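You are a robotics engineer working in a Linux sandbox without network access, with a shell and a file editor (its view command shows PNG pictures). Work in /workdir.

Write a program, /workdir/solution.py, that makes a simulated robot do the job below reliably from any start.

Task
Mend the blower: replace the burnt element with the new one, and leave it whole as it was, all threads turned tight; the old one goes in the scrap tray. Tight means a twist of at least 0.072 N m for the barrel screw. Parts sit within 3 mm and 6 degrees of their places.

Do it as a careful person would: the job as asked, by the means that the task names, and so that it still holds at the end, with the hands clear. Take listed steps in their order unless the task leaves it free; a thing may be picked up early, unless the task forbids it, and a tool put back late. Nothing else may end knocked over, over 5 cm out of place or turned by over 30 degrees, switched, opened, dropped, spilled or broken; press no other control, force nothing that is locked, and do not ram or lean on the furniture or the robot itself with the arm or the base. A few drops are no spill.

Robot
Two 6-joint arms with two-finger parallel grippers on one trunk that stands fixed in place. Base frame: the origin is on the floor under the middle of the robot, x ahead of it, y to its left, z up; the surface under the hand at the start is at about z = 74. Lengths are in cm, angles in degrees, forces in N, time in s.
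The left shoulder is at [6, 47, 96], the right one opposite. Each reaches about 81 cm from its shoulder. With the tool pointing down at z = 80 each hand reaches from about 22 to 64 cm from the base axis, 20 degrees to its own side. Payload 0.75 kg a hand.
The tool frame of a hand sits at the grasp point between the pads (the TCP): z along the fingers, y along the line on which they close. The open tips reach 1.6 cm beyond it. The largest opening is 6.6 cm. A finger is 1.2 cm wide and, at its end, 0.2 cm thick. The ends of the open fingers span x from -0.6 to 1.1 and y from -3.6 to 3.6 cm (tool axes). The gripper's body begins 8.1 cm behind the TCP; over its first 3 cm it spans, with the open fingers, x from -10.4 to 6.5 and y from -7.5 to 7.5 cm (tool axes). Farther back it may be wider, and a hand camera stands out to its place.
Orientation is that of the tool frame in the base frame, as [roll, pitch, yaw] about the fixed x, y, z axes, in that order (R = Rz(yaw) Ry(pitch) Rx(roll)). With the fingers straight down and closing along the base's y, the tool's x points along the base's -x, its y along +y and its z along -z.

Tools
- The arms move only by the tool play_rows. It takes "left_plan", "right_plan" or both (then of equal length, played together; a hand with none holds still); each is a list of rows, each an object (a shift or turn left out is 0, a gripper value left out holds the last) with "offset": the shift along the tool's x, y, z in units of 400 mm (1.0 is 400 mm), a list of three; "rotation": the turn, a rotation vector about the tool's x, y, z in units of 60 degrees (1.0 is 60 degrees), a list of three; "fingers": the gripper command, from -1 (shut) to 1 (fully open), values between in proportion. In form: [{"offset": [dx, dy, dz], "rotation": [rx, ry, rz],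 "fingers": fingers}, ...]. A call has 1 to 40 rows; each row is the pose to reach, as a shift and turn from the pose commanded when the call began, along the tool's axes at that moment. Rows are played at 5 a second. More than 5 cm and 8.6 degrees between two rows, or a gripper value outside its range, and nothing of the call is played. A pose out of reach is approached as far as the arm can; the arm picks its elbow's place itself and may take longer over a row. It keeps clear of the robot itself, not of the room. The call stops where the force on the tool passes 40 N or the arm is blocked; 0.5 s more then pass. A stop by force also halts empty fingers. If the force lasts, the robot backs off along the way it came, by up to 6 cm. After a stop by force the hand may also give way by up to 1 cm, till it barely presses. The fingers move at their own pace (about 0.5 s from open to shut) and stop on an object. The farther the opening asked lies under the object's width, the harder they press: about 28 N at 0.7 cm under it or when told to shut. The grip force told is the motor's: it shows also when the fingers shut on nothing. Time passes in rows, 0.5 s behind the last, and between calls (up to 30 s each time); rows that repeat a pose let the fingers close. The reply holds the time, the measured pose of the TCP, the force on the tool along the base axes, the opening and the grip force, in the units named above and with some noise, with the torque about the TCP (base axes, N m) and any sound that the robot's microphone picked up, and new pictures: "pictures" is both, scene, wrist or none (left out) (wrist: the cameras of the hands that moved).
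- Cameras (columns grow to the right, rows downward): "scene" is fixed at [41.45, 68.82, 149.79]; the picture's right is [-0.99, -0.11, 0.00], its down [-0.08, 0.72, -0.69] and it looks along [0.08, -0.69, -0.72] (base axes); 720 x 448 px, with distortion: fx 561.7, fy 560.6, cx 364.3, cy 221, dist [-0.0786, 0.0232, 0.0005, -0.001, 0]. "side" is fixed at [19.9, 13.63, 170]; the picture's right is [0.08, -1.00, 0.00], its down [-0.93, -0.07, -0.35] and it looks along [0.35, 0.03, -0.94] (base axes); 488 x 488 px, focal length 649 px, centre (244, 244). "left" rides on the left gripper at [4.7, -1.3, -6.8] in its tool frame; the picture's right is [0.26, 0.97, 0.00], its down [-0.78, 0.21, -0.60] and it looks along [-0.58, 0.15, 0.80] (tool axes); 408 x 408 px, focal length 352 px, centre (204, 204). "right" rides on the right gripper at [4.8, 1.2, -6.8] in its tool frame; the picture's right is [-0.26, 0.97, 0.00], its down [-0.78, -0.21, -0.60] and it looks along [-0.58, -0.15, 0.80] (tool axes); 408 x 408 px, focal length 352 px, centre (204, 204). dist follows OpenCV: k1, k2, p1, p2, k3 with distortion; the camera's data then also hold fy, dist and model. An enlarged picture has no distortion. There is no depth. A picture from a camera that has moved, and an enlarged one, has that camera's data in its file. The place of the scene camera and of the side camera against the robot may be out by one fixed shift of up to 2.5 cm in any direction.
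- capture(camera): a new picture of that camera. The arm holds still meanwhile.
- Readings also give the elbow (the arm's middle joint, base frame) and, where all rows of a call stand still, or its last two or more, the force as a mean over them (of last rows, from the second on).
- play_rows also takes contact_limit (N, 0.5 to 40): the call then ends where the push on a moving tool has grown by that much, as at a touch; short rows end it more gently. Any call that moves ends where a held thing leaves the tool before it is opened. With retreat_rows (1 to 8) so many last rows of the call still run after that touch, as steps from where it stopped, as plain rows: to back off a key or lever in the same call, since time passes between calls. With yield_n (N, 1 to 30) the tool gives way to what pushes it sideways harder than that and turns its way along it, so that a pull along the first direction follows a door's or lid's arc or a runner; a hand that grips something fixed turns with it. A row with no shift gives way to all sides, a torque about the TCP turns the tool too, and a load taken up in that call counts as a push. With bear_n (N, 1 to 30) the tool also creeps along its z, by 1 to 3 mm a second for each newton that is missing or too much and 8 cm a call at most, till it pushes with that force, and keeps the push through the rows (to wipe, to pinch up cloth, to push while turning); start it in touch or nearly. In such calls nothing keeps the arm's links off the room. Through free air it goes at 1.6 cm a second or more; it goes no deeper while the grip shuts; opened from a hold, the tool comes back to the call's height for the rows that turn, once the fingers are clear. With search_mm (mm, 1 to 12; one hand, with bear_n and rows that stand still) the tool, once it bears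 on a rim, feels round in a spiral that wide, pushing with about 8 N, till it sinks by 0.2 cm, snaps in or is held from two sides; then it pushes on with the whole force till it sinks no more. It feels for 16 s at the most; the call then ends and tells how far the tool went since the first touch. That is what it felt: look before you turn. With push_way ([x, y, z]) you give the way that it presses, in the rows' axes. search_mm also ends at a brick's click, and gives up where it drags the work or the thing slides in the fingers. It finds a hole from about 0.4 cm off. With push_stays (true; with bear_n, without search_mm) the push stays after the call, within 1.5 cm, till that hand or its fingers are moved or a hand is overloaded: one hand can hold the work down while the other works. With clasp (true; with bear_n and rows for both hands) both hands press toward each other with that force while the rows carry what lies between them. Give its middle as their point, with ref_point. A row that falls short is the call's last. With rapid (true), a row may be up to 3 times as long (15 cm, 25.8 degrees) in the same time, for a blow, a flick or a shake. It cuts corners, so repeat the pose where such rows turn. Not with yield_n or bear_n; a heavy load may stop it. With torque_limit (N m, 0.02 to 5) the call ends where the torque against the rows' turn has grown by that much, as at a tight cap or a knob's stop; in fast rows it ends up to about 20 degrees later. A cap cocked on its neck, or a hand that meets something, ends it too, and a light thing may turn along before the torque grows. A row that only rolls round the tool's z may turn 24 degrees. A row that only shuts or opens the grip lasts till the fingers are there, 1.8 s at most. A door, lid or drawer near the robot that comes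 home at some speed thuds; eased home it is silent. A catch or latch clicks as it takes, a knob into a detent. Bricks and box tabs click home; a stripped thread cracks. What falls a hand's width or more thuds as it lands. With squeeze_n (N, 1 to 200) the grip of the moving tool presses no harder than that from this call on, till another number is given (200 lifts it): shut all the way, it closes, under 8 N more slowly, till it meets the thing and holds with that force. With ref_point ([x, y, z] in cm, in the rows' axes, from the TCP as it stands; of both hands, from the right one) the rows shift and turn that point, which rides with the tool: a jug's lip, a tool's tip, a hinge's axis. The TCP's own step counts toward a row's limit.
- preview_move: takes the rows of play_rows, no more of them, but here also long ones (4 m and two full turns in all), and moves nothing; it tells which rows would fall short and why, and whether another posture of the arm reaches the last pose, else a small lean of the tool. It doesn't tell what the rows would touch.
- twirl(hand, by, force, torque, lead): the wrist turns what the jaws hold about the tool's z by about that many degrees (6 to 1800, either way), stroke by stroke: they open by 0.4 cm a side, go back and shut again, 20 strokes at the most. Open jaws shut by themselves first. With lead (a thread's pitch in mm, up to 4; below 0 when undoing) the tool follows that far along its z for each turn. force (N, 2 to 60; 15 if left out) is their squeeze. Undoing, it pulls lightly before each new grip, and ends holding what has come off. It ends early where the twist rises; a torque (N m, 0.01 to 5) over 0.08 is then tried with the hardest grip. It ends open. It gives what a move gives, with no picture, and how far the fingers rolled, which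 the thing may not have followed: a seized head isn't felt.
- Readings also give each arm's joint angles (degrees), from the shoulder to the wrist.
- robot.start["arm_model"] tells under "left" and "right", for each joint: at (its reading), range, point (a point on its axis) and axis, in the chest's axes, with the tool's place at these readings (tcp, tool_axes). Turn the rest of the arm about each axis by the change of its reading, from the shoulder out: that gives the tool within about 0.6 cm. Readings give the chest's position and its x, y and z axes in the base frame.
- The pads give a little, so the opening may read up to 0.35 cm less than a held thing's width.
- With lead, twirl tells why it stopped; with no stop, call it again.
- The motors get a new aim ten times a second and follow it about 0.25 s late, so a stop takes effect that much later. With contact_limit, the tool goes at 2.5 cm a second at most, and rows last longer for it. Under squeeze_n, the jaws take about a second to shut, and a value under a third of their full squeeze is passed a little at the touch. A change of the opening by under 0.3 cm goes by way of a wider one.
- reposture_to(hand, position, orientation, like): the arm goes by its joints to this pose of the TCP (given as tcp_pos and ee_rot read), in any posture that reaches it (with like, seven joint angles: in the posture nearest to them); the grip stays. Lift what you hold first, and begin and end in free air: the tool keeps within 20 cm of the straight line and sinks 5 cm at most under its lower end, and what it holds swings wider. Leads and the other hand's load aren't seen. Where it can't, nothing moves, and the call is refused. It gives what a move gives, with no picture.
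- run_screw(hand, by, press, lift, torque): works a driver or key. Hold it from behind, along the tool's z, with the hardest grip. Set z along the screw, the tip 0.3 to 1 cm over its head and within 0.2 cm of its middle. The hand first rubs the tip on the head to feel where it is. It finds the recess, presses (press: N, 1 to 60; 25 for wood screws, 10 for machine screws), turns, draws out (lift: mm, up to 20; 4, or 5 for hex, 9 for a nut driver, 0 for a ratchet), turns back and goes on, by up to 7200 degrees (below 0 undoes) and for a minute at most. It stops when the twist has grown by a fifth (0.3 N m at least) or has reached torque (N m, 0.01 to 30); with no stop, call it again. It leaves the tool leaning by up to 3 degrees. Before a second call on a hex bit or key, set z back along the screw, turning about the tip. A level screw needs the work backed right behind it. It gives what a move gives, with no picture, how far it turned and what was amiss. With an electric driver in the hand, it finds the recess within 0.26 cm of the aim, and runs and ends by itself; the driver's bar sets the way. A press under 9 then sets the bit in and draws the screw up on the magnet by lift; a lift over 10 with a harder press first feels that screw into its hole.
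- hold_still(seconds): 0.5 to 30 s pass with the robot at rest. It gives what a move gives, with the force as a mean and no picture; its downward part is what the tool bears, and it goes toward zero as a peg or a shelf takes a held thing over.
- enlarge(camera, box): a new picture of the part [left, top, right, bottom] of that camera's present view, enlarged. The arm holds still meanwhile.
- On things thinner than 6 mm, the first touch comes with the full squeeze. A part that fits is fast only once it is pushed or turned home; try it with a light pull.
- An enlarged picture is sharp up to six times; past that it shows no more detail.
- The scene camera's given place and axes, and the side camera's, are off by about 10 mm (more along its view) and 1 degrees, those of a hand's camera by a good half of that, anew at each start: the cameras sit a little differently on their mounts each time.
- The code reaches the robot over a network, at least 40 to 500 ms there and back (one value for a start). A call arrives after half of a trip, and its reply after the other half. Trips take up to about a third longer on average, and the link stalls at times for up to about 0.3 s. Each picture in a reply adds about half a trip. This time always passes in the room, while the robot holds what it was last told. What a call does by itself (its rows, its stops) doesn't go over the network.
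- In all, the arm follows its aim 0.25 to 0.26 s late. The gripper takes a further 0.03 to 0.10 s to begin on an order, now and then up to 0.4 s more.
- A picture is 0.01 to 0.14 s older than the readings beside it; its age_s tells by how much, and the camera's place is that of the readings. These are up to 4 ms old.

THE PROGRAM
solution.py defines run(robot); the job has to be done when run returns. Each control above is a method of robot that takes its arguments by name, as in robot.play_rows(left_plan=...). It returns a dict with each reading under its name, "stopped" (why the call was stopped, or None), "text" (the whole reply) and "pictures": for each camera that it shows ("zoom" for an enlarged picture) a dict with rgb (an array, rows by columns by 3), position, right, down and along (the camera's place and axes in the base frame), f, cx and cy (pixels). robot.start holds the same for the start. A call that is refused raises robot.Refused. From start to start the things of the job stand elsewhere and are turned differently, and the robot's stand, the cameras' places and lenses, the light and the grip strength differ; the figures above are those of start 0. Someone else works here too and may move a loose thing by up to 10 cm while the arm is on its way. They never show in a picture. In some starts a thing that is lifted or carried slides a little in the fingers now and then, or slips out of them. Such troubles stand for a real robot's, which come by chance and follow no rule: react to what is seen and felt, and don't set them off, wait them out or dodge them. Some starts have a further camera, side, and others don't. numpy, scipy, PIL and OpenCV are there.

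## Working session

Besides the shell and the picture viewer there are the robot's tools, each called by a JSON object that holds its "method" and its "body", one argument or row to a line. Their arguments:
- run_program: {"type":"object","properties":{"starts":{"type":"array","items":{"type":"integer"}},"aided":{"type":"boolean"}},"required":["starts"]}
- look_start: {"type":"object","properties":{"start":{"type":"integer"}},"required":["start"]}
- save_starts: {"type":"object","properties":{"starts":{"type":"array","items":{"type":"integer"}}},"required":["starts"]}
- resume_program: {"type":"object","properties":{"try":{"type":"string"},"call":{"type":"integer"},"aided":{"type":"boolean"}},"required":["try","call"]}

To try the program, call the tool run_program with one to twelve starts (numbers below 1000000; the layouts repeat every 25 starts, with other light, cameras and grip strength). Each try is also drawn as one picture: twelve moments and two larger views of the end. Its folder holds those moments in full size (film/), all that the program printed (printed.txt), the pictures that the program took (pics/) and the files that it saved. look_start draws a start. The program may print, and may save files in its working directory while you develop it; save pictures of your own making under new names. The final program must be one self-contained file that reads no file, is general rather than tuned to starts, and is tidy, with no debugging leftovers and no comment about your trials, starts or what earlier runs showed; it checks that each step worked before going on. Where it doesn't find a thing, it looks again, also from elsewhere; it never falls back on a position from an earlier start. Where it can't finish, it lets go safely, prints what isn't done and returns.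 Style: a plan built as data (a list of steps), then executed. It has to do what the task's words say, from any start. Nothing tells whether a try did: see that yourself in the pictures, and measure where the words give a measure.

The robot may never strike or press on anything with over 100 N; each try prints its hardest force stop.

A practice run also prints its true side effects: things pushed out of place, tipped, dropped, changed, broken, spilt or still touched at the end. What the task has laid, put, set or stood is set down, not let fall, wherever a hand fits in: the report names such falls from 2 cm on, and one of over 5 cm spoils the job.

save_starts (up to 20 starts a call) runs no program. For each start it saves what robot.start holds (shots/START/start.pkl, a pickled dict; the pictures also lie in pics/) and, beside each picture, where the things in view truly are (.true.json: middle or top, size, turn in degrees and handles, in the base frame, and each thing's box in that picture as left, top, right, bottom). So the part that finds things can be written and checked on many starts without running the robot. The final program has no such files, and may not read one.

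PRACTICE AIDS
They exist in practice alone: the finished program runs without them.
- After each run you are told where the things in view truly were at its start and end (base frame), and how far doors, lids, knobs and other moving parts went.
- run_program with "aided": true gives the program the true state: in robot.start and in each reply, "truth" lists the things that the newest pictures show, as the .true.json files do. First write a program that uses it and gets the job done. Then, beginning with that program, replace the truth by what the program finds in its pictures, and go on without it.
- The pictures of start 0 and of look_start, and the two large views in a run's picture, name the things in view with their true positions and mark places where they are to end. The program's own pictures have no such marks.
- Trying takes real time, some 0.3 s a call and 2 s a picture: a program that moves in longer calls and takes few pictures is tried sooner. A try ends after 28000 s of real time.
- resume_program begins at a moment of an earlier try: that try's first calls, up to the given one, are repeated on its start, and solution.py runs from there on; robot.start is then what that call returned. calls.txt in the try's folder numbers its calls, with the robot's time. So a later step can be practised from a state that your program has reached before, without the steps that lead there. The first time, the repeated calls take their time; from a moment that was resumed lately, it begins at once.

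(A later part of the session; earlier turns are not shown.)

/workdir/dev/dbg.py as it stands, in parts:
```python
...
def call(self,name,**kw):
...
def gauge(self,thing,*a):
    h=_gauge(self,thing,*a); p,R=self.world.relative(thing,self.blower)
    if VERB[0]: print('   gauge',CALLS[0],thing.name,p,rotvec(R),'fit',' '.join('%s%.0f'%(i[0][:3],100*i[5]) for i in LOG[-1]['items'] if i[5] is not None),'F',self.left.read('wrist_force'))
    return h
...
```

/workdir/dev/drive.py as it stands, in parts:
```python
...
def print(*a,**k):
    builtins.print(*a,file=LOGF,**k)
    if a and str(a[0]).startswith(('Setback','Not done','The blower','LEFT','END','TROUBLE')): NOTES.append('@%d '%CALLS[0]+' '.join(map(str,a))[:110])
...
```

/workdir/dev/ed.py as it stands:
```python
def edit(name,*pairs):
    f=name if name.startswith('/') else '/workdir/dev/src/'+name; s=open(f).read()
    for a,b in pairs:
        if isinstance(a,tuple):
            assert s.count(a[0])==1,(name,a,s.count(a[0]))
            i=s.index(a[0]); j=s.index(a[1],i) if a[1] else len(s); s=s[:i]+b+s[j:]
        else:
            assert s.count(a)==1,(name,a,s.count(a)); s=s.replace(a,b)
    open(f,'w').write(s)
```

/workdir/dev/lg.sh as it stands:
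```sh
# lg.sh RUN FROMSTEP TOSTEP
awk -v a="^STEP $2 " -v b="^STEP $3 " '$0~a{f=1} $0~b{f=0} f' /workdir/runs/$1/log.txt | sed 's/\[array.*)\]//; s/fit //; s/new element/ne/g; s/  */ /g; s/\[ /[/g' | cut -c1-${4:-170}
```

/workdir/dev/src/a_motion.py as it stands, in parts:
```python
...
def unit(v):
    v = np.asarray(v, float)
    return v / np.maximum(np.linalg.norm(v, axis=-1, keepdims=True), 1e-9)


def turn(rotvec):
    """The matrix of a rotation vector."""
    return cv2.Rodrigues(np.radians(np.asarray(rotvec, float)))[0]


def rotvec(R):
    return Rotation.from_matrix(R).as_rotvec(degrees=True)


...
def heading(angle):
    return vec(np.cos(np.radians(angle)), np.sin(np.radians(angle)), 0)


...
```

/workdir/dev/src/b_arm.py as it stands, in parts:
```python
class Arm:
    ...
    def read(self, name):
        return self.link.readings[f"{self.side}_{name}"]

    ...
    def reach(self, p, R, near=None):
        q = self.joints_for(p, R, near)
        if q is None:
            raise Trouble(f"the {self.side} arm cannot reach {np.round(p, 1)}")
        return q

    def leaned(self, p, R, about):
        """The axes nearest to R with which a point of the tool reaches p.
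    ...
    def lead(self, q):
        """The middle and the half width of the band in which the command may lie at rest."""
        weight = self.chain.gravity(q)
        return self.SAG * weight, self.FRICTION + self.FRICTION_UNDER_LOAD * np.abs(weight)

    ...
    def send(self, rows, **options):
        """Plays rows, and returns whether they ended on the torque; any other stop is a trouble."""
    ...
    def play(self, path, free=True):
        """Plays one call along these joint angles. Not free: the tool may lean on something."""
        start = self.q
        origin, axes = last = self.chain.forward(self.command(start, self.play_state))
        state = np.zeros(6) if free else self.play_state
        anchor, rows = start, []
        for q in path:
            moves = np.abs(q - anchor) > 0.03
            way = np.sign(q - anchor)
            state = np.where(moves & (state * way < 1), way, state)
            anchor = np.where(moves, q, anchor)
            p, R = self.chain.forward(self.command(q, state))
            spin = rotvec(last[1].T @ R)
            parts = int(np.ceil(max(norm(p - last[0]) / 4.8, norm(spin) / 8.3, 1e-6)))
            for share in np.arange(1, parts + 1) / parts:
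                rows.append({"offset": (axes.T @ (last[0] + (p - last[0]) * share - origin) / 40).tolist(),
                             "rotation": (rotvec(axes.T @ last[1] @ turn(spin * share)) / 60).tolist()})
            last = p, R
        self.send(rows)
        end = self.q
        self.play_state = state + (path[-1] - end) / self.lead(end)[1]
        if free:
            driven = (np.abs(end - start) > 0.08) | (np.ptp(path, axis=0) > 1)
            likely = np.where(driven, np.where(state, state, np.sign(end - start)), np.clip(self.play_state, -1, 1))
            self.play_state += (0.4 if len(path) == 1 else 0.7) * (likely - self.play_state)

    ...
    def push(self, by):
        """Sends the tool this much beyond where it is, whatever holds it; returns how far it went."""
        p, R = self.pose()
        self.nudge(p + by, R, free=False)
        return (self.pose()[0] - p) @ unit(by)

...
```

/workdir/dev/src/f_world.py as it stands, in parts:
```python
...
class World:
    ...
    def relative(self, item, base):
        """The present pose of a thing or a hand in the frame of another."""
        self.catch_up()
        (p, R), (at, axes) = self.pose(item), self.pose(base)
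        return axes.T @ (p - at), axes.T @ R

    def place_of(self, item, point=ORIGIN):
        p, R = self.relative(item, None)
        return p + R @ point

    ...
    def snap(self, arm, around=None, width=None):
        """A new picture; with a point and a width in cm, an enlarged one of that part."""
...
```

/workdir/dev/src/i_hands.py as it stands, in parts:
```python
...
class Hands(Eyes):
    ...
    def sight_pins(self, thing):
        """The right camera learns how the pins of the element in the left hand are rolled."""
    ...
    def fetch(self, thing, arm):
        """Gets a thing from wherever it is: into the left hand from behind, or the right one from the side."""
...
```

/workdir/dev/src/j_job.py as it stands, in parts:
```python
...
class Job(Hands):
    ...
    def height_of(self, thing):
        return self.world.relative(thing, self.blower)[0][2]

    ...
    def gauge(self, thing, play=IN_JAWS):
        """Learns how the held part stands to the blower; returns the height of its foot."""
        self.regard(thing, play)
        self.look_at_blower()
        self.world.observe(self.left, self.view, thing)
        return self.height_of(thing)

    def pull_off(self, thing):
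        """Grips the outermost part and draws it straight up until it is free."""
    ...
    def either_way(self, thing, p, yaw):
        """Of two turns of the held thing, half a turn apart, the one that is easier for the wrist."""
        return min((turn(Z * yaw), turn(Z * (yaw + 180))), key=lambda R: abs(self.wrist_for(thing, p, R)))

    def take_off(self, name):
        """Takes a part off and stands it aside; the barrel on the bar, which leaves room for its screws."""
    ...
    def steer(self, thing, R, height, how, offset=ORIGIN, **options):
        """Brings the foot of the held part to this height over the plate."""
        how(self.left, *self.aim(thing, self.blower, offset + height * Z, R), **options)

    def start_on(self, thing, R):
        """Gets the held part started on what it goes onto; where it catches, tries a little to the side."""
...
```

```bash
cd /workdir; for s in 75 81 82 84 85 86 87 95; do echo == $s; sh dev/lg.sh 075_start$s 17 18 200 | grep -E "heads|gauge" | tail -32 | grep -B1 heads | grep -v '^--' | cut -c1-170; done
```

```text
== 75
 gauge 839 barrel [0.03 0.01 0.01] [-0.01 0.07 -0.05] blo96 boa0 sle100 bar86 F [1.3, -0.9, 11.0]
 heads 839 [0.66, 0.61] [([45.6, 27.0, 84.9], 96.0, 0), ([45.6, 20.8, 84.9], 115.0, 0)]
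== 81
 gauge 1266 barrel [0.02 -0.08 -0.01] [0.02 0.3 0.01] blo97 boa0 sle97 bar94 F [2.1, -1.0, 8.3]
 heads 1266 [0.82, 0.2] [([40.7, 22.0, 84.9], -74.0, 0), ([40.9, 15.8, 84.9], 70.0, 22)]
 gauge 1278 barrel [-0.03 0. -0.01] [0.09 0.7 0.27] blo96 boa0 sle92 bar93 F [-5.1, 4.5, 9.6]
 heads 1278 [0.65, 0.37] [([40.7, 22.0, 84.9], -75.0, 0), ([40.5, 15.7, 85.1], 90.0, 30)]
 gauge 1291 barrel [-0.05 -0.02 -0.01] [0.19 1.26 0.17] blo97 boa0 sle82 bar93 F [3.2, -1.6, 10.0]
 heads 1291 [0.7, 0.33] [([40.7, 22.0, 84.9], -74.0, 0), ([40.9, 15.7, 85.0], 90.0, 30)]
 gauge 1306 barrel [0.04 -0.05 0.01] [-0. 0.25 -0.07] blo97 boa0 sle98 bar93 F [-1.5, 1.0, 5.7]
 heads 1306 [0.34, 0.72] [([40.9, 22.0, 85.0], -76.0, 28), ([40.7, 15.8, 84.9], 91.0, 0)]
 gauge 1320 barrel [0.03 -0.02 0. ] [0.02 0.01 -0.14] blo99 boa0 sle100 bar96 F [0.1, 0.7, 9.9]
 heads 1320 [0.71, 0.67] [([40.7, 22.0, 84.9], -78.0, 0), ([40.7, 15.8, 84.9], 88.0, 0)]
== 82
 gauge 867 barrel [0.03 0.01 -0.04] [0.09 0.11 -0.17] blo100 boa0 sle55 bar95 F [-0.9, 1.8, 8.7]
 heads 867 [0.31, 0.22] [([40.6, 16.8, 85.1], -79.0, 27), ([40.4, 10.9, 85.1], 106.0, 30)]
 gauge 880 barrel [0. -0.02 -0. ] [0.12 0.31 -0.3 ] blo98 boa0 sle100 bar95 F [2.5, -3.4, 9.1]
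 heads 880 [0.44, 0.87] [([40.6, 17.2, 85.1], -70.0, 28), ([40.6, 10.8, 84.9], 104.0, 0)]
 gauge 893 barrel [0.02 0.01 -0. ] [0.04 -0.15 0.08] blo99 boa0 sle100 bar96 F [2.0, -1.7, 11.8]
 heads 893 [0.78, 0.35] [([40.6, 17.0, 84.9], -74.0, 0), ([40.7, 10.9, 84.9], 93.0, 22)]
 gauge 908 barrel [0.03 0.06 -0.03] [0.23 0.69 -0.13] blo98 boa0 sle77 bar98 F [-1.8, 1.1, 9.4]
 heads 908 [-0.12, 0.3] [([40.4, 17.0, 85.1], -75.0, 27), ([40.4, 10.8, 85.1], 107.0, 28)]
 gauge 924 barrel [0.01 0.03 -0.02] [0.09 0.33 -0.07] blo98 boa0 sle59 bar95 F [-6.5, 8.0, 5.2]
 heads 924 [0.59, 0.27] [([40.8, 16.9, 84.9], -91.0, 22), ([40.8, 10.7, 84.9], 111.0, 21)]
 gauge 937 barrel [-0.01 -0.04 -0. ] [0.12 0.72 -0.13] blo97 boa0 sle100 bar97 F [0.2, -1.4, 9.4]
 heads 937 [0.3, 0.25] [([40.7, 17.2, 85.1], -81.0, 26), ([40.4, 11.0, 85.1], 122.0, 40)]
 gauge 950 barrel [0.02 -0.06 -0.01] [0.05 0.64 -0.33] blo98 boa0 sle100 bar97 F [1.2, -1.6, 12.1]
 heads 950 [0.88, 0.82] [([40.6, 17.0, 84.9], -66.0, 0), ([40.4, 10.9, 85.0], 112.0, 43)]
== 84
 gauge 815 barrel [0.05 -0.06 0.03] [-0.09 0.27 -0.17] blo98 boa0 sle99 bar90 F [15.6, -12.7, 5.5]
 heads 815 [0.86, 0.26] [([45.6, 12.0, 84.9], 93.0, 0), ([45.4, 5.8, 85.1], 90.0, 31)]
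 gauge 829 barrel [-0.01 -0.01 -0.01] [0.02 0.07 -0.21] blo96 boa0 sle98 bar94 F [-4.9, 6.3, 8.0]
 heads 829 [0.17, 0.87] [([45.5, 12.0, 84.9], 99.0, 16), ([45.6, 5.8, 84.9], 89.0, 0)]
 gauge 846 barrel [-0.01 -0.05 -0. ] [0.01 -0.02 0.17] blo96 boa0 sle99 bar92 F [-10.9, 11.7, 3.1]
 heads 846 [0.86, 0.78] [([45.6, 12.0, 84.9], 88.0, 0), ([45.6, 5.8, 84.9], 83.0, 0)]
== 85
 gauge 735 barrel [0.04 -0.09 0. ] [-0.02 0.15 -0.03] blo97 boa0 sle99 bar95 F [1.5, -2.5, 10.2]
 heads 735 [0.9, 0.59] [([40.6, 17.0, 84.9], -18.0, 0), ([40.6, 10.8, 84.9], 84.0, 0)]
== 86
 gauge 1242 barrel [-0.02 -0.01 -0.02] [-0.01 0.09 -0.02] blo92 boa0 sle79 bar92 F [0.3, -0.1, 9.6]
 heads 1242 [0.28, 0.25] [([40.8, 16.8, 85.1], -168.0, 30), ([40.4, 10.8, 85.0], -83.0, 29)]
 gauge 1252 barrel [0.02 0.02 0. ] [0.09 0.15 0.11] blo97 boa0 sle100 bar90 F [3.9, -2.6, 11.1]
 heads 1252 [-0.12, 0.27] [([40.5, 17.0, 85.1], -169.0, 27), ([40.5, 10.8, 85.1], -90.0, 32)]
 gauge 1264 barrel [0.03 -0. 0.01] [0.26 0.88 0.06] blo94 boa0 sle100 bar95 F [2.8, -2.4, 10.2]
 heads 1264 [0.79, 0.19] [([40.7, 17.0, 84.9], -153.0, 0), ([40.5, 10.7, 85.1], -90.0, 31)]
 gauge 1276 barrel [0.03 -0.02 0.06] [0.16 0.75 -0.03] blo96 boa0 sle100 bar96 F [1.3, -3.1, 11.3]
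 heads 1276 [0.69, 0.67] [([40.7, 17.0, 84.9], -156.0, 0), ([40.7, 10.8, 84.9], -88.0, 0)]
== 87
 gauge 861 barrel [0.06 -0.01 -0.01] [-0.12 0.05 -0.08] blo93 boa0 sle100 bar84 F [5.0, -4.0, 10.9]
 heads 861 [0.85, 0.3] [([40.6, 22.0, 84.9], 13.0, 0), ([40.6, 16.0, 85.1], 70.0, 29)]
 gauge 871 barrel [0.01 -0.06 0. ] [-0.2 -0.09 -0.02] blo88 boa0 sle100 bar81 F [-6.6, 5.3, 7.1]
 heads 871 [0.34, 0.36] [([40.7, 22.2, 85.1], 8.0, 30), ([40.7, 16.0, 85.1], 70.0, 30)]
 gauge 880 barrel [0.04 0.01 0.03] [-0.09 -0.03 -0.22] blo91 boa0 sle97 bar85 F [5.6, -4.4, 9.5]
 heads 880 [0.86, 0.82] [([40.6, 22.0, 84.9], 4.0, 0), ([40.6, 15.8, 84.9], 72.0, 0)]
== 95
 gauge 1025 barrel [0.02 -0.07 0.04] [0. 0.19 0.19] blo95 boa0 sle94 bar95 F [0.5, -1.0, 9.4]
 heads 1025 [0.74, 0.74] [([40.6, 17.0, 84.9], -89.0, 0), ([40.6, 10.8, 84.9], 88.0, 0)]
```

```bash
cd /workdir; cat > dev/x_barrel2.py <<'EOF'
def experiment(job):
    w=job.world; L=job.left; b=w['barrel']
    VERB[0]=0
    job.fetch(b,L); job.start_on(b,UPRIGHT)
    def rep(tag):
        h=job.gauge(b); p,R=w.relative(b,job.blower); print('  ##',CALLS[0],tag,p,'yaw %.1f'%rotvec(R)[2],[(s[0],s[2]) for s in SCREWS])
    def wriggle(top,bottom,sway,shift,n=24,py=8,ps=12):
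        path,q=[],L.q
        for k in range(1,n+1):
            fade=min(1,(n-k)/4)
            yaw=sway*np.sin(2*np.pi*k/py)*fade; off=shift*heading(360*k/ps)*fade*min(1,k/2)
            at,axes,about=job.aim(b,job.blower,off+(top+(bottom-top)*k/n)*Z,turn(Z*yaw))
            axes=L.leaned(at,axes,about); q=L.reach(at-axes@about,axes,q); path.append(q)
        L.play(path,free=False)
    def rolls(angles): L.send([{'rotation':[0,0,a/60]} for a in angles])
    rng=np.random.default_rng(CFG.get('seed',0)); stats=collections.defaultdict(list)
    job.steer(b,UPRIGHT,1.3,Arm.go,within=.2,step=.7); rep('first'); w.snap(L,w.place_of(b),9)
    for n in range(CFG['rounds']):
        for name,code in CFG['ways'].items():
            R=turn(Z*rng.choice([-5,5])); off=.08*heading(rng.uniform(0,360))
            job.steer(b,R,1.1,Arm.go,off,within=.3,step=.7); job.steer(b,R,.5,Arm.nudge,off)
            job.steer(b,UPRIGHT,1.3,Arm.go,within=.2,step=.7); rep('hang')
            job.steer(b,UPRIGHT,0.95,Arm.settle,within=.06)
            exec(code,globals(),locals()); rep(name)
            ok=[s[0][2]<85.05 and s[2]<12 for s in SCREWS]; stats[name].append(sum(ok))
        print(dict(stats))
    builtins.print(dict(stats))
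EOF
cat > dev/cfg.json <<'EOF'
{"verb":1,"state":"075_start82/c818.pkl","exp":"x_barrel2.py","rounds":8,"ways":{
"A":"job.steer(b,UPRIGHT,.35,Arm.nudge)",
"B":"job.steer(b,UPRIGHT,.62,Arm.nudge); rolls([4,4,-4,-4,4,4,-4,-4,0]); job.steer(b,UPRIGHT,.35,Arm.nudge)",
"C":"wriggle(.8,.4,4,.1)"}}
EOF
grep "STEP 17" runs/075_start82/log.txt
```

```text
STEP 17 put_on barrel call 818 t 1149.9 real 1581
```

{"method": "resume_program", "body": {
  "try": "075_start82",
  "call": 818,
  "aided": true
}}

```text
start 82: the program crashed; ended at 1498 s after 337 calls; force stops 0; side effects: none; picture: runs/076_start82/film.png
truly, at the start (base frame, cm): ceramic diffuser middle [40.5, 14.0, 90.4], turned -90.0 degrees; steel barrel middle [40.5, 14.0, 88.1], turned -90.0 degrees; heat guard middle [40.5, 14.0, 87.3], turned -90.0 degrees; new element middle [51.5, -2.2, 76.0], turned -171.0 degrees; nozzle middle [40.5, 14.0, 93.5], turned -90.0 degrees; scrap tray top [46.0, -16.0, 75.3], turned -90.0 degrees; hand blower middle [44.2, 14.0, 79.8], turned -90.0 degrees; cross screwdriver middle [29.0, -10.0, 76.4], turned 90.0 degrees; blower kit board middle [39.0, 14.0, 74.9], turned -90.0 degrees; scrap tray middle [46.0, -16.0, 76.3], turned -90.0 degrees; blower leaflet middle [70.8, 9.1, 87.3], turned -85.0 degrees
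truly, at the end (base frame, cm): mica sleeve middle [40.6, 13.9, 87.3], turned -95.0 degrees; ceramic diffuser middle [40.6, 13.9, 90.4], turned -93.0 degrees; steel barrel middle [40.6, 13.9, 88.1], turned -91.0 degrees; heat guard middle [40.9, 44.1, 77.8], turned -90.0 degrees; new element middle [40.6, 13.9, 86.6], turned 91.0 degrees; barrel screw middle [40.6, 17.0, 84.9], turned -53.0 degrees; barrel screw middle [40.6, 10.8, 84.9], turned 126.0 degrees; nozzle middle [50.7, 50.0, 77.1], turned -90.0 degrees; burnt element middle [45.7, -16.4, 76.4], turned 0.0 degrees; scrap tray top [46.0, -16.0, 75.3], turned -90.0 degrees; hand blower middle [44.3, 13.9, 79.8], turned -90.0 degrees; blower kit board middle [39.0, 14.0, 74.9], turned -90.0 degrees; blower leaflet middle [70.8, 9.1, 87.3], turned -85.0 degrees; cross screwdriver middle [29.0, -10.0, 76.4], turned 90.0 degrees; scrap tray middle [46.0, -16.0, 76.3], turned -90.0 degrees
@1155 END call 1155 real 1613 wall 19:12:07 cpu 42 cwd /workdir/runs/076_start82 MB 162 {'play_rows': [242.0, 453.0,
Traceback (most recent call last):
  File "<string>", line 37, in run
  File "<string>", line 21, in experiment
  File "/workdir/dev/src/j_job.py", line 115, in steer
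    how(self.left, *self.aim(thing, self.blower, offset + height * Z, R), **options)
    ~~~^^^^^^^^^^^^^^^^^^^^^^^^^^^^^^^^^^^^^^^^^^^^^^^^^^^^^^^^^^^^^^^^^^^^^^^^^^^^^
  File "/workdir/dev/src/b_arm.py", line 198, in go
    self.move(p, R, about, step)
    ~~~~~~~~~^^^^^^^^^^^^^^^^^^^
  File "/workdir/dev/src/b_arm.py", line 150, in move
    self.follow(self.line(p, R, about, step))
    ~~~~~~~~~~~^^^^^^^^^^^^^^^^^^^^^^^^^^^^^^
  File "/workdir/dev/src/b_arm.py", line 132, in follow
    self.play(list(part))
    ~~~~~~~~~^^^^^^^^^^^^
  File "<string>", line 39, in play
  File "/workdir/dev/src/b_arm.py", line 121, in play
    self.send(rows)
    ~~~~~~~~~^^^^^^
  File "/workdir/dev/src/b_arm.py", line 100, in send
    raise Trouble(f"the {self.side} arm {stop}")
<run_path>.Trouble: the left arm stopped in row 2 (left hand): the held thing left the tool; the commanded pose is now the measured one
```

```bash
cd /workdir; cat runs/076_start82/log.txt | sed 's/  */ /g' | cut -c1-170; ls runs/076_start82/pics | tail -5
```

```text
wall 19:02:32
resumed /workdir/runs/075_start82/c818.pkl
 ## 858 first [ 0.08 -0.05 1.57] yaw 0.1 [([40.7, 17.1, 86.0], 0), ([40.7, 10.8, 86.0], 0)]
 ## 864 hang [-0.04 -0. 1.26] yaw 0.4 [([40.6, 17.1, 85.8], 0), ([40.5, 10.8, 85.7], 0)]
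 ## 872 A [-0.01 -0.04 0.25] yaw -0.1 [([40.5, 17.0, 84.9], 0), ([40.6, 10.8, 84.9], 0)]
 ## 878 hang [-0.11 -0.1 1.29] yaw -1.7 [([40.7, 17.0, 85.7], 1), ([40.4, 10.7, 85.8], 1)]
 ## 891 B [-0.03 0.04 0.39] yaw -1.1 [([40.6, 17.0, 84.9], 0), ([40.6, 10.8, 84.9], 0)]
 ## 896 hang [-0.11 -0.08 1.31] yaw 1.6 [([40.5, 17.0, 85.7], 1), ([40.7, 10.8, 85.8], 1)]
 ## 901 C [0.01 0.01 0.05] yaw -0.9 [([40.6, 17.0, 84.9], 0), ([40.6, 10.8, 84.9], 0)]
{'A': [2], 'B': [2], 'C': [2]}
 ## 907 hang [-0.04 -0.02 1.22] yaw 1.9 [([40.5, 17.0, 85.7], 0), ([40.7, 10.8, 85.7], 0)]
 ## 915 A [ 0.01 -0. 0.31] yaw 0.2 [([40.6, 17.0, 84.9], 0), ([40.6, 10.8, 84.9], 0)]
 ## 921 hang [-0.03 0.02 1.52] yaw -1.9 [([40.8, 17.1, 86.0], 0), ([40.3, 10.9, 85.9], 0)]
 ## 934 B [ 0.03 -0.06 0.4 ] yaw -1.2 [([40.6, 17.0, 84.9], 0), ([40.6, 10.8, 84.9], 0)]
 ## 939 hang [ 0.06 -0.06 1.19] yaw -2.3 [([40.9, 17.0, 85.6], 0), ([40.4, 10.8, 85.7], 0)]
 ## 943 C [-0.02 0.06 0.11] yaw -0.8 [([40.6, 17.0, 84.9], 0), ([40.6, 10.8, 84.9], 0)]
{'A': [2, 2], 'B': [2, 2], 'C': [2, 2]}
 ## 949 hang [-0.05 -0.04 1.35] yaw -1.5 [([40.7, 17.0, 85.8], 0), ([40.6, 10.8, 85.8], 0)]
 ## 955 A [ 0.06 -0.08 0.39] yaw -0.3 [([40.6, 17.0, 85.2], 12), ([40.5, 10.7, 85.2], 11)]
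 ## 960 hang [-0.1 0.08 1.09] yaw -0.1 [([40.6, 17.1, 85.6], 0), ([40.5, 10.9, 85.6], 0)]
 ## 969 B [ 0.08 -0.02 0.36] yaw -0.2 [([40.6, 17.0, 84.9], 0), ([40.6, 10.8, 84.9], 0)]
 ## 975 hang [-0.12 0.05 1.12] yaw 2.1 [([40.4, 17.1, 85.6], 2), ([40.7, 10.9, 85.6], 2)]
 ## 983 C [0.06 0.09 0.25] yaw -0.9 [([40.6, 17.0, 84.9], 0), ([40.6, 10.8, 84.9], 0)]
{'A': [2, 2, 0], 'B': [2, 2, 2], 'C': [2, 2, 2]}
 ## 991 hang [ 0.05 -0.07 1.16] yaw -1.5 [([40.7, 17.0, 85.7], 0), ([40.5, 10.7, 85.6], 0)]
 ## 997 A [-0.08 0.07 0.03] yaw -0.0 [([40.6, 17.0, 84.9], 0), ([40.6, 10.8, 84.9], 0)]
 ## 1003 hang [0.01 0.06 1.44] yaw -0.5 [([40.7, 17.1, 85.9], 0), ([40.4, 10.9, 85.9], 0)]
 ## 1011 B [-0.08 0.05 0.43] yaw -0.0 [([40.6, 17.0, 84.9], 0), ([40.6, 10.8, 84.9], 0)]
 ## 1017 hang [0.03 0.1 1.21] yaw 0.7 [([40.5, 17.0, 85.7], 2), ([40.7, 10.8, 85.6], 2)]
 ## 1024 C [ 0.02 -0.06 0.19] yaw -0.1 [([40.6, 17.0, 84.9], 0), ([40.6, 10.8, 84.9], 0)]
{'A': [2, 2, 0, 2], 'B': [2, 2, 2, 2], 'C': [2, 2, 2, 2]}
 ## 1030 hang [ 0.07 -0.04 1.26] yaw 1.3 [([40.5, 17.0, 85.7], 0), ([40.9, 10.8, 85.7], 0)]
 ## 1035 A [ 0.03 -0.06 0.51] yaw -0.3 [([40.6, 17.0, 84.9], 0), ([40.5, 10.8, 85.2], 12)]
 ## 1044 hang [-0.05 -0.02 1.16] yaw 1.8 [([40.5, 17.1, 85.6], 1), ([40.6, 10.9, 85.5], 1)]
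 ## 1052 B [-0.12 0.02 0.24] yaw -0.2 [([40.6, 17.0, 84.9], 0), ([40.6, 10.8, 84.9], 0)]
 ## 1059 hang [-0.15 0.01 0.63] yaw -0.1 [([40.6, 16.9, 85.9], 1), ([40.6, 10.7, 86.0], 1)]
 ## 1067 C [-0.08 0.05 0.3 ] yaw -0.1 [([40.6, 17.0, 84.9], 0), ([40.6, 10.8, 84.9], 0)]
{'A': [2, 2, 0, 2, 1], 'B': [2, 2, 2, 2, 2], 'C': [2, 2, 2, 2, 2]}
 ## 1073 hang [-0.11 -0.03 1.44] yaw 1.4 [([40.3, 16.9, 85.9], 1), ([40.7, 10.7, 85.9], 1)]
 ## 1084 A [0.02 0.05 0.42] yaw 0.1 [([40.6, 17.0, 84.9], 0), ([40.5, 10.8, 85.1], 15)]
 ## 1090 hang [-0.06 0.13 1.02] yaw -0.2 [([40.4, 17.0, 85.4], 1), ([40.6, 10.9, 85.5], 1)]
 ## 1103 B [-0.03 0.08 0.34] yaw -0.7 [([40.6, 17.0, 84.9], 0), ([40.6, 10.8, 84.9], 0)]
 ## 1109 hang [-0.1 -0.04 1.26] yaw -1.4 [([40.6, 16.9, 85.7], 2), ([40.3, 10.7, 85.8], 2)]
 ## 1117 C [-0.03 0.08 0.26] yaw -0.6 [([40.6, 17.0, 84.9], 0), ([40.6, 10.8, 84.9], 0)]
{'A': [2, 2, 0, 2, 1, 1], 'B': [2, 2, 2, 2, 2, 2], 'C': [2, 2, 2, 2, 2, 2]}
 ## 1123 hang [-0.09 -0.09 1.32] yaw -1.4 [([40.7, 17.0, 85.8], 1), ([40.4, 10.8, 85.8], 1)]
 ## 1134 A [ 0.02 -0.11 0.4 ] yaw -0.4 [([40.6, 17.0, 85.2], 14), ([40.6, 10.8, 84.9], 0)]
 ## 1142 hang [-0.07 -0.12 1.12] yaw -0.3 [([40.6, 16.8, 85.5], 1), ([40.4, 10.6, 85.6], 1)]
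 ## 1154 B [0.02 0.02 0.37] yaw -0.6 [([40.6, 17.0, 84.9], 0), ([40.6, 10.8, 84.9], 0)]
END call 1155 real 1613 wall 19:12:07 cpu 42 cwd /workdir/runs/076_start82 MB 162 {'play_rows': [242.0, 453.0, 348.0], 'capture': [94.0, 80.0, 0.0], 'enlarge': [1.0, 1.0,
982_left.png
995_left.json
995_left.png
996_left.json
996_left.png
```

```bash
cd /workdir; cat > dev/x_pins.py <<'EOF'
def experiment(job):
    w=job.world; L=job.left; b=w['new element']
    VERB[0]=0
    job.take_off('sleeve'); job.pull_off(b); job.sight_pins(b); R0=job.either_way(b,ORIGIN,0); E=0.9
    job.steer(b,R0,3,job.travel); job.gauge(b); job.steer(b,R0,1.4,Arm.go,within=.1,step=1.2)
    def rep(tag):
        h=job.gauge(b,IN_JAWS*(1,1,3,1,1,1)); p,R=w.relative(b,job.blower); T=TRUTH['new element']
        print('  ##',CALLS[0],tag,p,'rot',rotvec(R@R0.T),'F',L.read('wrist_force')[2],T['centre'],T['yaw'],T['tilt']); return h
    def wriggle(top,bottom,sway,shift,n=24,py=8,ps=12):
        path,q=[],L.q
        for k in range(1,n+1):
            fade=min(1,(n-k)/4)
            yaw=sway*np.sin(2*np.pi*k/py)*fade; o=shift*heading(360*k/ps)*fade*min(1,k/2)
            at,axes,about=job.aim(b,job.blower,ERR[0]+o+(top+(bottom-top)*k/n)*Z,turn(Z*yaw)@ERR[1])
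            axes=L.leaned(at,axes,about); q=L.reach(at-axes@about,axes,q); path.append(q)
        L.play(path,free=False)
    def rolls(angles): L.send([{'rotation':[0,0,a/60]} for a in angles])
    def nudge(h,free=False): job.steer(b,ERR[1],E+h,Arm.nudge,ERR[0],free=free)
    rng=np.random.default_rng(CFG.get('seed',0)); stats=collections.defaultdict(list); ERR=[0,0]
    for n in range(CFG['rounds']):
        off=CFG['sig']*rng.standard_normal(3)*(1,1,0); yaw=4*rng.standard_normal(); ERR[:]=off,turn(Z*yaw)@R0; print('round',off,yaw)
        for name,code in CFG['ways'].items():
            job.steer(b,ERR[1],E+.3,Arm.settle,off); job.gauge(b,IN_JAWS/2)
            job.steer(b,ERR[1],E+.3,Arm.settle,off,within=.05)
            exec(code,globals(),locals()); h=rep(name); stats[name].append(round(float(h),2))
            for _ in range(4):
                if job.height_of(b)<E+.1: L.push(.5*Z)
        print(dict(stats))
    builtins.print(dict(stats))
EOF
cat > dev/cfg.json <<'EOF'
{"verb":1,"state":"075_start82/c818.pkl","exp":"x_pins.py","rounds":8,"sig":0.05,"ways":{
"A":"nudge(0,True); nudge(-.5)",
"B":"nudge(0,True); nudge(-.4); rolls([6,6,-6,-6,10,10,-10,-10,0])",
"C":"wriggle(E+.15,E-.35,8,.1,32,6,10)"}}
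EOF
```

```text
(no output)
```

{"method": "resume_program", "body": {
  "try": "075_start82",
  "call": 818,
  "aided": true
}}

```text
start 82: the program ran to its end; ended at 1518 s after 323 calls; force stops 0; side effects: bl element is still touched; picture: runs/077_start82/film.png
truly, at the start (base frame, cm): ceramic diffuser middle [40.5, 14.0, 90.4], turned -90.0 degrees; steel barrel middle [40.5, 14.0, 88.1], turned -90.0 degrees; heat guard middle [40.5, 14.0, 87.3], turned -90.0 degrees; new element middle [51.5, -2.2, 76.0], turned -171.0 degrees; nozzle middle [40.5, 14.0, 93.5], turned -90.0 degrees; scrap tray top [46.0, -16.0, 75.3], turned -90.0 degrees; hand blower middle [44.2, 14.0, 79.8], turned -90.0 degrees; cross screwdriver middle [29.0, -10.0, 76.4], turned 90.0 degrees; blower kit board middle [39.0, 14.0, 74.9], turned -90.0 degrees; scrap tray middle [46.0, -16.0, 76.3], turned -90.0 degrees; blower leaflet middle [70.8, 9.1, 87.3], turned -85.0 degrees
truly, at the end (base frame, cm): mica sleeve middle [50.6, 34.1, 77.8], turned -97.0 degrees; ceramic diffuser middle [50.6, 34.0, 80.9], turned -95.0 degrees; steel barrel middle [29.4, 30.8, 79.3], turned 179.0 degrees; heat guard middle [40.9, 44.1, 77.8], turned -90.0 degrees; new element middle [40.9, 13.7, 88.0], turned 87.0 degrees; nozzle middle [50.7, 50.0, 77.1], turned -90.0 degrees; burnt element middle [45.7, -16.4, 76.4], turned 0.0 degrees; scrap tray top [46.0, -16.0, 75.3], turned -90.0 degrees; hand blower middle [44.3, 13.9, 79.8], turned -90.0 degrees; blower kit board middle [39.0, 14.0, 74.9], turned -90.0 degrees; blower leaflet middle [70.8, 9.1, 87.3], turned -85.0 degrees; cross screwdriver middle [29.0, -10.0, 76.4], turned 90.0 degrees;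 scrap tray middle [46.0, -16.0, 76.3], turned -90.0 degrees
{'A': [0.89, 0.28, 0.91, 0.82, 0.88, 0.85, 0.87, 0.93], 'B': [0.92, 0.17, 0.94, 0.43, 0.9, 0.34, 0.92, 0.93], 'C': [0.37, 0.59, 0.57, 0.91, 0.51, 0.57, 0.91, 0.91]}
@1141 END call 1141 real 606 wall 19:24:07 cpu 55 cwd /workdir/runs/077_start82 MB 165 {'play_rows': [208.0, 443.0,
```

```bash
cd /workdir; cat runs/077_start82/log.txt | sed 's/  */ /g' | cut -c1-170
```

```text
wall 19:14:00
resumed /workdir/runs/075_start82/c818.pkl
 pins 869 roll -44.0 -> -40.6 [array([0.25, 0.16, 0.16, 0.14, 0.15, 0.2 , 0.23, 0.23, 0.39, 0.47, 0.37, 0.24, 0.17, 0.27, 0.13, 0.22, 0.27, 0.25])] [0.86, 0.81, 0.81]
round [ 0.01 -0.01 0. ] 0.41960046861215883
 ## 883 A [ 0.12 -0.11 0.89] rot [0.91 0.96 0.26] F 13.0 [40.8, 13.7, 87.4] 95.0 1
 ## 895 B [ 0.09 -0.13 0.92] rot [0.38 0.5 1.08] F 10.1 [40.7, 13.7, 87.4] 95.0 0
 ## 901 C [-0.09 0.07 0.37] rot [0.33 0.31 0.37] F -2.2 [40.5, 13.9, 86.9] 90.0 0
{'A': [0.89], 'B': [0.92], 'C': [0.37]}
round [-0.03 0.02 0. ] 3.7883238525169687
 ## 913 A [-0.01 0.05 0.28] rot [0.36 0.3 3.73] F 4.3 [40.6, 13.9, 86.8] 93.0 0
 ## 930 B [-0.09 0.04 0.17] rot [-0.03 -0.51 3.94] F 2.4 [40.5, 13.9, 86.7] 89.0 1
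 ## 939 C [-0.09 0.04 0.59] rot [-0.19 -0.23 4.19] F -5.5 [40.5, 13.9, 87.2] 89.0 1
{'A': [0.89, 0.28], 'B': [0.92, 0.17], 'C': [0.37, 0.59]}
round [-0.04 -0.06 -0. ] 0.1653039173889744
 ## 949 A [ 0.02 -0.18 0.91] rot [0.72 0.92 0.35] F 10.1 [40.7, 13.7, 87.4] 85.0 1
 ## 958 B [ 0.06 -0.18 0.94] rot [1.05 1.23 0.81] F 9.9 [40.7, 13.7, 87.4] 84.0 1
 ## 972 C [-0.01 0.05 0.57] rot [0.27 0.61 0.23] F -2.8 [40.6, 13.9, 87.1] 87.0 0
{'A': [0.89, 0.28, 0.91], 'B': [0.92, 0.17, 0.94], 'C': [0.37, 0.59, 0.57]}
round [-0.12 -0.01 -0. ] -2.9290694188138064
 ## 983 A [-0.08 0.03 0.82] rot [ 0.17 -0.11 -2.41] F 8.8 [40.6, 13.9, 87.3] 85.0 0
 ## 999 B [-0.09 0.04 0.43] rot [ 0.69 0.89 -2.25] F 2.2 [40.6, 13.9, 86.9] 89.0 1
 ## 1012 C [-0.06 -0.24 0.91] rot [-0.33 -0.24 -2.61] F 0.5 [40.6, 13.7, 87.5] 88.0 1
{'A': [0.89, 0.28, 0.91, 0.82], 'B': [0.92, 0.17, 0.94, 0.43], 'C': [0.37, 0.59, 0.57, 0.91]}
round [-0.03 -0.02 0. ] 4.17005347777071
 ## 1026 A [-0. -0.07 0.88] rot [1.9 2.33 4.37] F 10.7 [40.7, 13.7, 87.4] 94.0 3
 ## 1036 B [ 0.17 -0.21 0.9 ] rot [0.52 0.47 4.66] F 9.4 [40.8, 13.6, 87.4] 95.0 0
 ## 1043 C [-0.1 0.07 0.51] rot [-0.43 0.18 3.95] F -4.5 [40.6, 14.0, 87.1] 90.0 1
{'A': [0.89, 0.28, 0.91, 0.82, 0.88], 'B': [0.92, 0.17, 0.94, 0.43, 0.9], 'C': [0.37, 0.59, 0.57, 0.91, 0.51]}
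round [-0.01 0.07 -0. ] 1.4060402803720788
 ## 1054 A [ 0.01 -0.01 0.85] rot [0.68 0.8 1.49] F 10.1 [40.6, 13.8, 87.4] 88.0 1
 ## 1064 B [-0.1 0.05 0.34] rot [0.2 0.24 1.82] F 1.5 [40.5, 13.9, 86.9] 89.0 0
 ## 1078 C [-0.03 0.05 0.57] rot [0.12 0.07 1.39] F -4.8 [40.6, 13.9, 87.1] 88.0 0
{'A': [0.89, 0.28, 0.91, 0.82, 0.88, 0.85], 'B': [0.92, 0.17, 0.94, 0.43, 0.9, 0.34], 'C': [0.37, 0.59, 0.57, 0.91, 0.51, 0.57]}
round [ 0.05 0. -0. ] -3.6869015050336778
 ## 1088 A [ 0.02 -0. 0.87] rot [ 1.82 1.43 -3.97] F 9.4 [40.7, 13.8, 87.4] 83.0 2
 ## 1097 B [ 0.17 -0.08 0.92] rot [ 0.84 0.83 -3.31] F 5.9 [40.8, 13.7, 87.5] 83.0 1
 ## 1110 C [ 0.03 -0.01 0.91] rot [ 0.73 0.99 -3.43] F -1.0 [40.7, 13.8, 87.4] 84.0 1
{'A': [0.89, 0.28, 0.91, 0.82, 0.88, 0.85, 0.87], 'B': [0.92, 0.17, 0.94, 0.43, 0.9, 0.34, 0.92], 'C': [0.37, 0.59, 0.57, 0.91, 0.51, 0.57, 0.91]}
round [-0.02 0.01 -0. ] -0.8367022994868523
 ## 1121 A [ 0.14 -0.21 0.93] rot [ 0.06 0.33 -0.93] F 8.4 [40.8, 13.7, 87.4] 86.0 0
 ## 1130 B [ 0.26 -0.24 0.93] rot [ 0.16 0.52 -0.98] F 8.6 [40.9, 13.6, 87.4] 86.0 0
 ## 1140 C [ 0.22 -0.15 0.91] rot [-0.36 -0.39 -0.62] F 0.2 [40.8, 13.8, 87.5] 87.0 1
{'A': [0.89, 0.28, 0.91, 0.82, 0.88, 0.85, 0.87, 0.93], 'B': [0.92, 0.17, 0.94, 0.43, 0.9, 0.34, 0.92, 0.93], 'C': [0.37, 0.59, 0.57, 0.91, 0.51, 0.57, 0.91, 0.91]}
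END call 1141 real 606 wall 19:24:07 cpu 55 cwd /workdir/runs/077_start82 MB 165 {'play_rows': [208.0, 443.0, 368.0], 'capture': [114.0, 106.0, 0.0], 'enlarge': [1.0, 2.0
```

```bash
cd /workdir; python3 - <<'EOF'
exec(open('/workdir/dev/ed.py').read())
edit('/workdir/dev/x_pins.py',("    def rolls(angles)","""    def spiral(depth,sway,r0,r1,n=36,py=7,ps=9,bias=0):
        path,q=[],L.q; inward=w.relative(job.blower,None)[1].T@unit((L.chain.shoulder-w.place_of(job.blower))*(1,1,0))
        for k in range(1,n+1):
            fade=min(1,(n-k)/3); sunk=min(k/8,1)
            yaw=sway*np.sin(2*np.pi*k/py)*fade; o=(r0+(r1-r0)*k/n)*heading(360*k/ps)*fade
            at,axes,about=job.aim(b,job.blower,ERR[0]+o+bias*sunk*inward+(E+.15-(depth+.15)*sunk)*Z,turn(Z*yaw)@ERR[1])
            axes=L.leaned(at,axes,about); q=L.reach(at-axes@about,axes,q); path.append(q)
        L.play(path,free=False)
    def search(n,mm):
        r=job.link.call('play_rows',left_plan=[{}]*5,bear_n=n,search_mm=mm); print('   S',r['stopped'],[l for l in r['text'].split('\\n') if not l.startswith(('time:','left','right','chest'))])
        sag,band=L.lead(L.q); L.play_state=np.clip(-sag/band,-1.2,1.2)
    def rolls(angles)"""))
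EOF
cat > dev/cfg.json <<'EOF'
{"verb":1,"state":"075_start82/c818.pkl","exp":"x_pins.py","rounds":8,"sig":0.06,"seed":1,"ways":{
"D":"spiral(.3,6,.05,.22,bias=.06)",
"E":"spiral(.45,7,.05,.3,39,7,13,bias=.1)",
"S":"nudge(0,True); search(8,4)"}}
EOF
```

```text
(no output)
```

{"method": "resume_program", "body": {
  "try": "075_start82",
  "call": 818,
  "aided": true
}}

```text
start 82: the program ran to its end; ended at 1678 s after 348 calls; force stops 0; side effects: bl element is still touched; picture: runs/078_start82/film.png
truly, at the start (base frame, cm): ceramic diffuser middle [40.5, 14.0, 90.4], turned -90.0 degrees; steel barrel middle [40.5, 14.0, 88.1], turned -90.0 degrees; heat guard middle [40.5, 14.0, 87.3], turned -90.0 degrees; new element middle [51.5, -2.2, 76.0], turned -171.0 degrees; nozzle middle [40.5, 14.0, 93.5], turned -90.0 degrees; scrap tray top [46.0, -16.0, 75.3], turned -90.0 degrees; hand blower middle [44.2, 14.0, 79.8], turned -90.0 degrees; cross screwdriver middle [29.0, -10.0, 76.4], turned 90.0 degrees; blower kit board middle [39.0, 14.0, 74.9], turned -90.0 degrees; scrap tray middle [46.0, -16.0, 76.3], turned -90.0 degrees; blower leaflet middle [70.8, 9.1, 87.3], turned -85.0 degrees
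truly, at the end (base frame, cm): mica sleeve middle [50.7, 33.9, 77.8], turned -95.0 degrees; ceramic diffuser middle [50.7, 33.9, 80.9], turned -95.0 degrees; steel barrel middle [29.4, 30.8, 79.3], turned 179.0 degrees; heat guard middle [40.9, 44.1, 77.8], turned -90.0 degrees; new element middle [40.8, 13.7, 88.5], turned 94.0 degrees; nozzle middle [50.7, 50.0, 77.1], turned -90.0 degrees; burnt element middle [45.7, -16.4, 76.4], turned 0.0 degrees; scrap tray top [46.0, -16.0, 75.3], turned -90.0 degrees; hand blower middle [44.3, 14.0, 79.8], turned -90.0 degrees; blower kit board middle [39.0, 14.0, 74.9], turned -90.0 degrees; blower leaflet middle [70.8, 9.1, 87.3], turned -85.0 degrees; cross screwdriver middle [29.0, -10.0, 76.4], turned 90.0 degrees; scrap tray middle [46.0, -16.0, 76.3], turned -90.0 degrees
{'D': [0.61, 0.66, 0.68, 0.65, 0.94, 0.63, 0.71, 1.07], 'E': [0.41, 0.48, 0.92, 0.37, 0.34, 0.55, 0.94, 0.69], 'S': [0.05, 0.96, 0.11, 0.04, 0.02, 0.93, 0.85, 0.19]}
@1166 END call 1166 real 832 wall 19:40:05 cpu 61 cwd /workdir/runs/078_start82 MB 212 {'play_rows': [233.0, 660.0,
```

```bash
cd /workdir; cat runs/078_start82/log.txt | sed 's/  */ /g' | cut -c1-250 | grep -v '^{'
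```

```text
wall 19:26:14
resumed /workdir/runs/075_start82/c818.pkl
 pins 866 roll -44.1 -> -45.4 [array([0.14, 0.14, 0.14, 0.14, 0.16, 0.16, 0.23, 0.23, 0.38, 0.45, 0.36, 0.22, 0.16, 0. , 0.14, 0.24, 0.26, 0.25])] [0.9, 0.73, 0.74, 0.67]
round [0.02 0.05 0. ] -5.212628926417444
 ## 880 D [-0.09 0.05 0.61] rot [-0.12 0.26 -5.81] F -3.6 [40.5, 13.9, 87.1] 88.0 0
 ## 888 E [-0.05 0.04 0.41] rot [-0.8 -0.63 -5.21] F -2.2 [40.5, 13.9, 87.0] 90.0 1
 S stopped in row 5 (left hand): it sank and bears again, or is held from two sides; the commanded pose is now the measured one ['the left tool went since the first touch: [-0.02, 0.0, -0.07]', 'heard: snap', 'stopped in row 5 (left hand): it sank an
 ## 901 S [-0.06 0.07 0.05] rot [ 0.04 0.14 -5.19] F -0.6 [40.6, 13.9, 86.6] 90.0 0
round [ 0.05 0.03 -0. ] 2.3244724167854125
 ## 913 D [-0.03 0.06 0.66] rot [0.06 0.09 0.91] F -3.0 [40.6, 13.9, 87.2] 96.0 0
 ## 925 E [-0.11 0.05 0.48] rot [0.4 0.23 2.13] F -6.1 [40.5, 13.9, 87.0] 93.0 0
 S None ['the left tool went since the first touch: [0.5, -0.21, -0.35]']
 ## 935 S [ 0.5 -0.22 0.96] rot [3.23 3.69 6.17] F 11.8 [41.3, 13.5, 87.5] 102.0 5
round [0.02 0.02 0. ] 2.1868519464497878
 ## 952 D [-0.09 0.03 0.68] rot [2.27 1.52 0.36] F -4.2 [40.6, 13.8, 87.2] 95.0 3
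 ## 964 E [ 0.01 -0.01 0.92] rot [0.5 0.71 2.68] F 1.1 [40.7, 13.8, 87.4] 96.0 1
 S None ['the left tool went since the first touch: [-0.16, 0.14, -1.29]']
 ## 973 S [-0.08 0.03 0.11] rot [-0.1 1. 1.99] F 5.0 [40.6, 13.9, 86.6] 93.0 0
round [-0.04 -0.01 -0. ] 2.3953848505385102
 ## 993 D [-0.07 0.03 0.65] rot [0.47 0.39 2.09] F -4.5 [40.6, 13.9, 87.2] 93.0 0
 ## 999 E [-0.07 0.01 0.37] rot [ 0.19 -0.15 2.92] F -2.7 [40.5, 13.9, 86.9] 91.0 0
 S stopped in row 5 (left hand): it sank and bears again, or is held from two sides; the commanded pose is now the measured one ['the left tool went since the first touch: [-0.18, 0.15, -0.92]', 'heard: snap', 'stopped in row 5 (left hand): it sank a
 ## 1016 S [-0.06 0.06 0.04] rot [-0.01 0.13 2.45] F -0.4 [40.5, 14.0, 86.6] 92.0 0
round [ 0. -0.02 -0. ] -1.0287689624754828
 ## 1027 D [ 0.23 -0.18 0.94] rot [-0.41 -0.39 -1.26] F 0.7 [40.8, 13.8, 87.5] 89.0 1
 ## 1035 E [-0.04 0.04 0.34] rot [ 0.21 0.39 -1.06] F -1.6 [40.6, 13.9, 86.9] 89.0 0
 S stopped in row 5 (left hand): it sank and bears again, or is held from two sides; the commanded pose is now the measured one ['the left tool went since the first touch: [-0.01, 0.02, -0.08]', 'heard: snap', 'stopped in row 5 (left hand): it sank a
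 ## 1048 S [-0.05 0.03 0.02] rot [ 0.05 0.14 -1.09] F 3.8 [40.5, 14.0, 86.6] 90.0 0
round [ 0. -0.02 0. ] 4.026897261223177
 ## 1062 D [-0.13 0.04 0.63] rot [-0.69 -0.56 4.2 ] F -3.8 [40.5, 14.0, 87.2] 93.0 1
 ## 1072 E [-0.08 0.08 0.55] rot [-0.06 0. 4.41] F -4.2 [40.5, 14.0, 87.1] 91.0 0
 S None ['the left tool went since the first touch: [0.16, -0.2, -0.19]']
 ## 1084 S [ 0.55 -0.48 0.93] rot [ 1.51 -0.02 4.75] F 9.6 [41.1, 13.4, 87.4] 98.0 2
round [-0.16 -0.11 -0. ] -1.6887616463054143
 ## 1102 D [-0.11 0.02 0.71] rot [-0.19 -0.28 -2.12] F -3.1 [40.5, 14.0, 87.3] 91.0 1
 ## 1117 E [-0.04 -0.41 0.94] rot [-0.01 0.06 -1.56] F -0.3 [40.5, 13.5, 87.4] 92.0 0
 S stopped in row 5 (left hand): it sank and bears again, or is held from two sides; the commanded pose is now the measured one ['the left tool went since the first touch: [0.35, -0.22, -0.54]', 'stopped in row 5 (left hand): it sank and bears again,
 ## 1128 S [-0. -0.02 0.85] rot [ 3.73 1.7 -9.74] F -1.5 [40.9, 13.5, 87.1] 93.0 12
round [0.01 0.01 0. ] -4.448083050769125
 ## 1140 D [ 0.39 -0.2 1.07] rot [-0.17 0.04 -5.21] F 1.3 [41.2, 13.5, 87.5] 98.0 7
 ## 1150 E [-0.03 -0.03 0.69] rot [ 0.29 -0.5 -5.09] F -3.7 [40.8, 13.7, 87.1] 94.0 7
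 S stopped in row 5 (left hand): it sank and bears again, or is held from two sides; the commanded pose is now the measured one ['the left tool went since the first touch: [-0.33, 0.33, -0.97]', 'heard: snap', 'stopped in row 5 (left hand): it sank a
 ## 1164 S [-0.09 0.05 0.19] rot [-3.86 -4.87 -4.88] F 0.4 [40.5, 14.0, 86.6] 94.0 0
END call 1166 real 832 wall 19:40:05 cpu 61 cwd /workdir/runs/078_start82 MB 212 {'play_rows': [233.0, 660.0, 528.0], 'capture': [114.0, 107.0, 0.0], 'enlarge': [1.0, 2.0, 0.0]}
```

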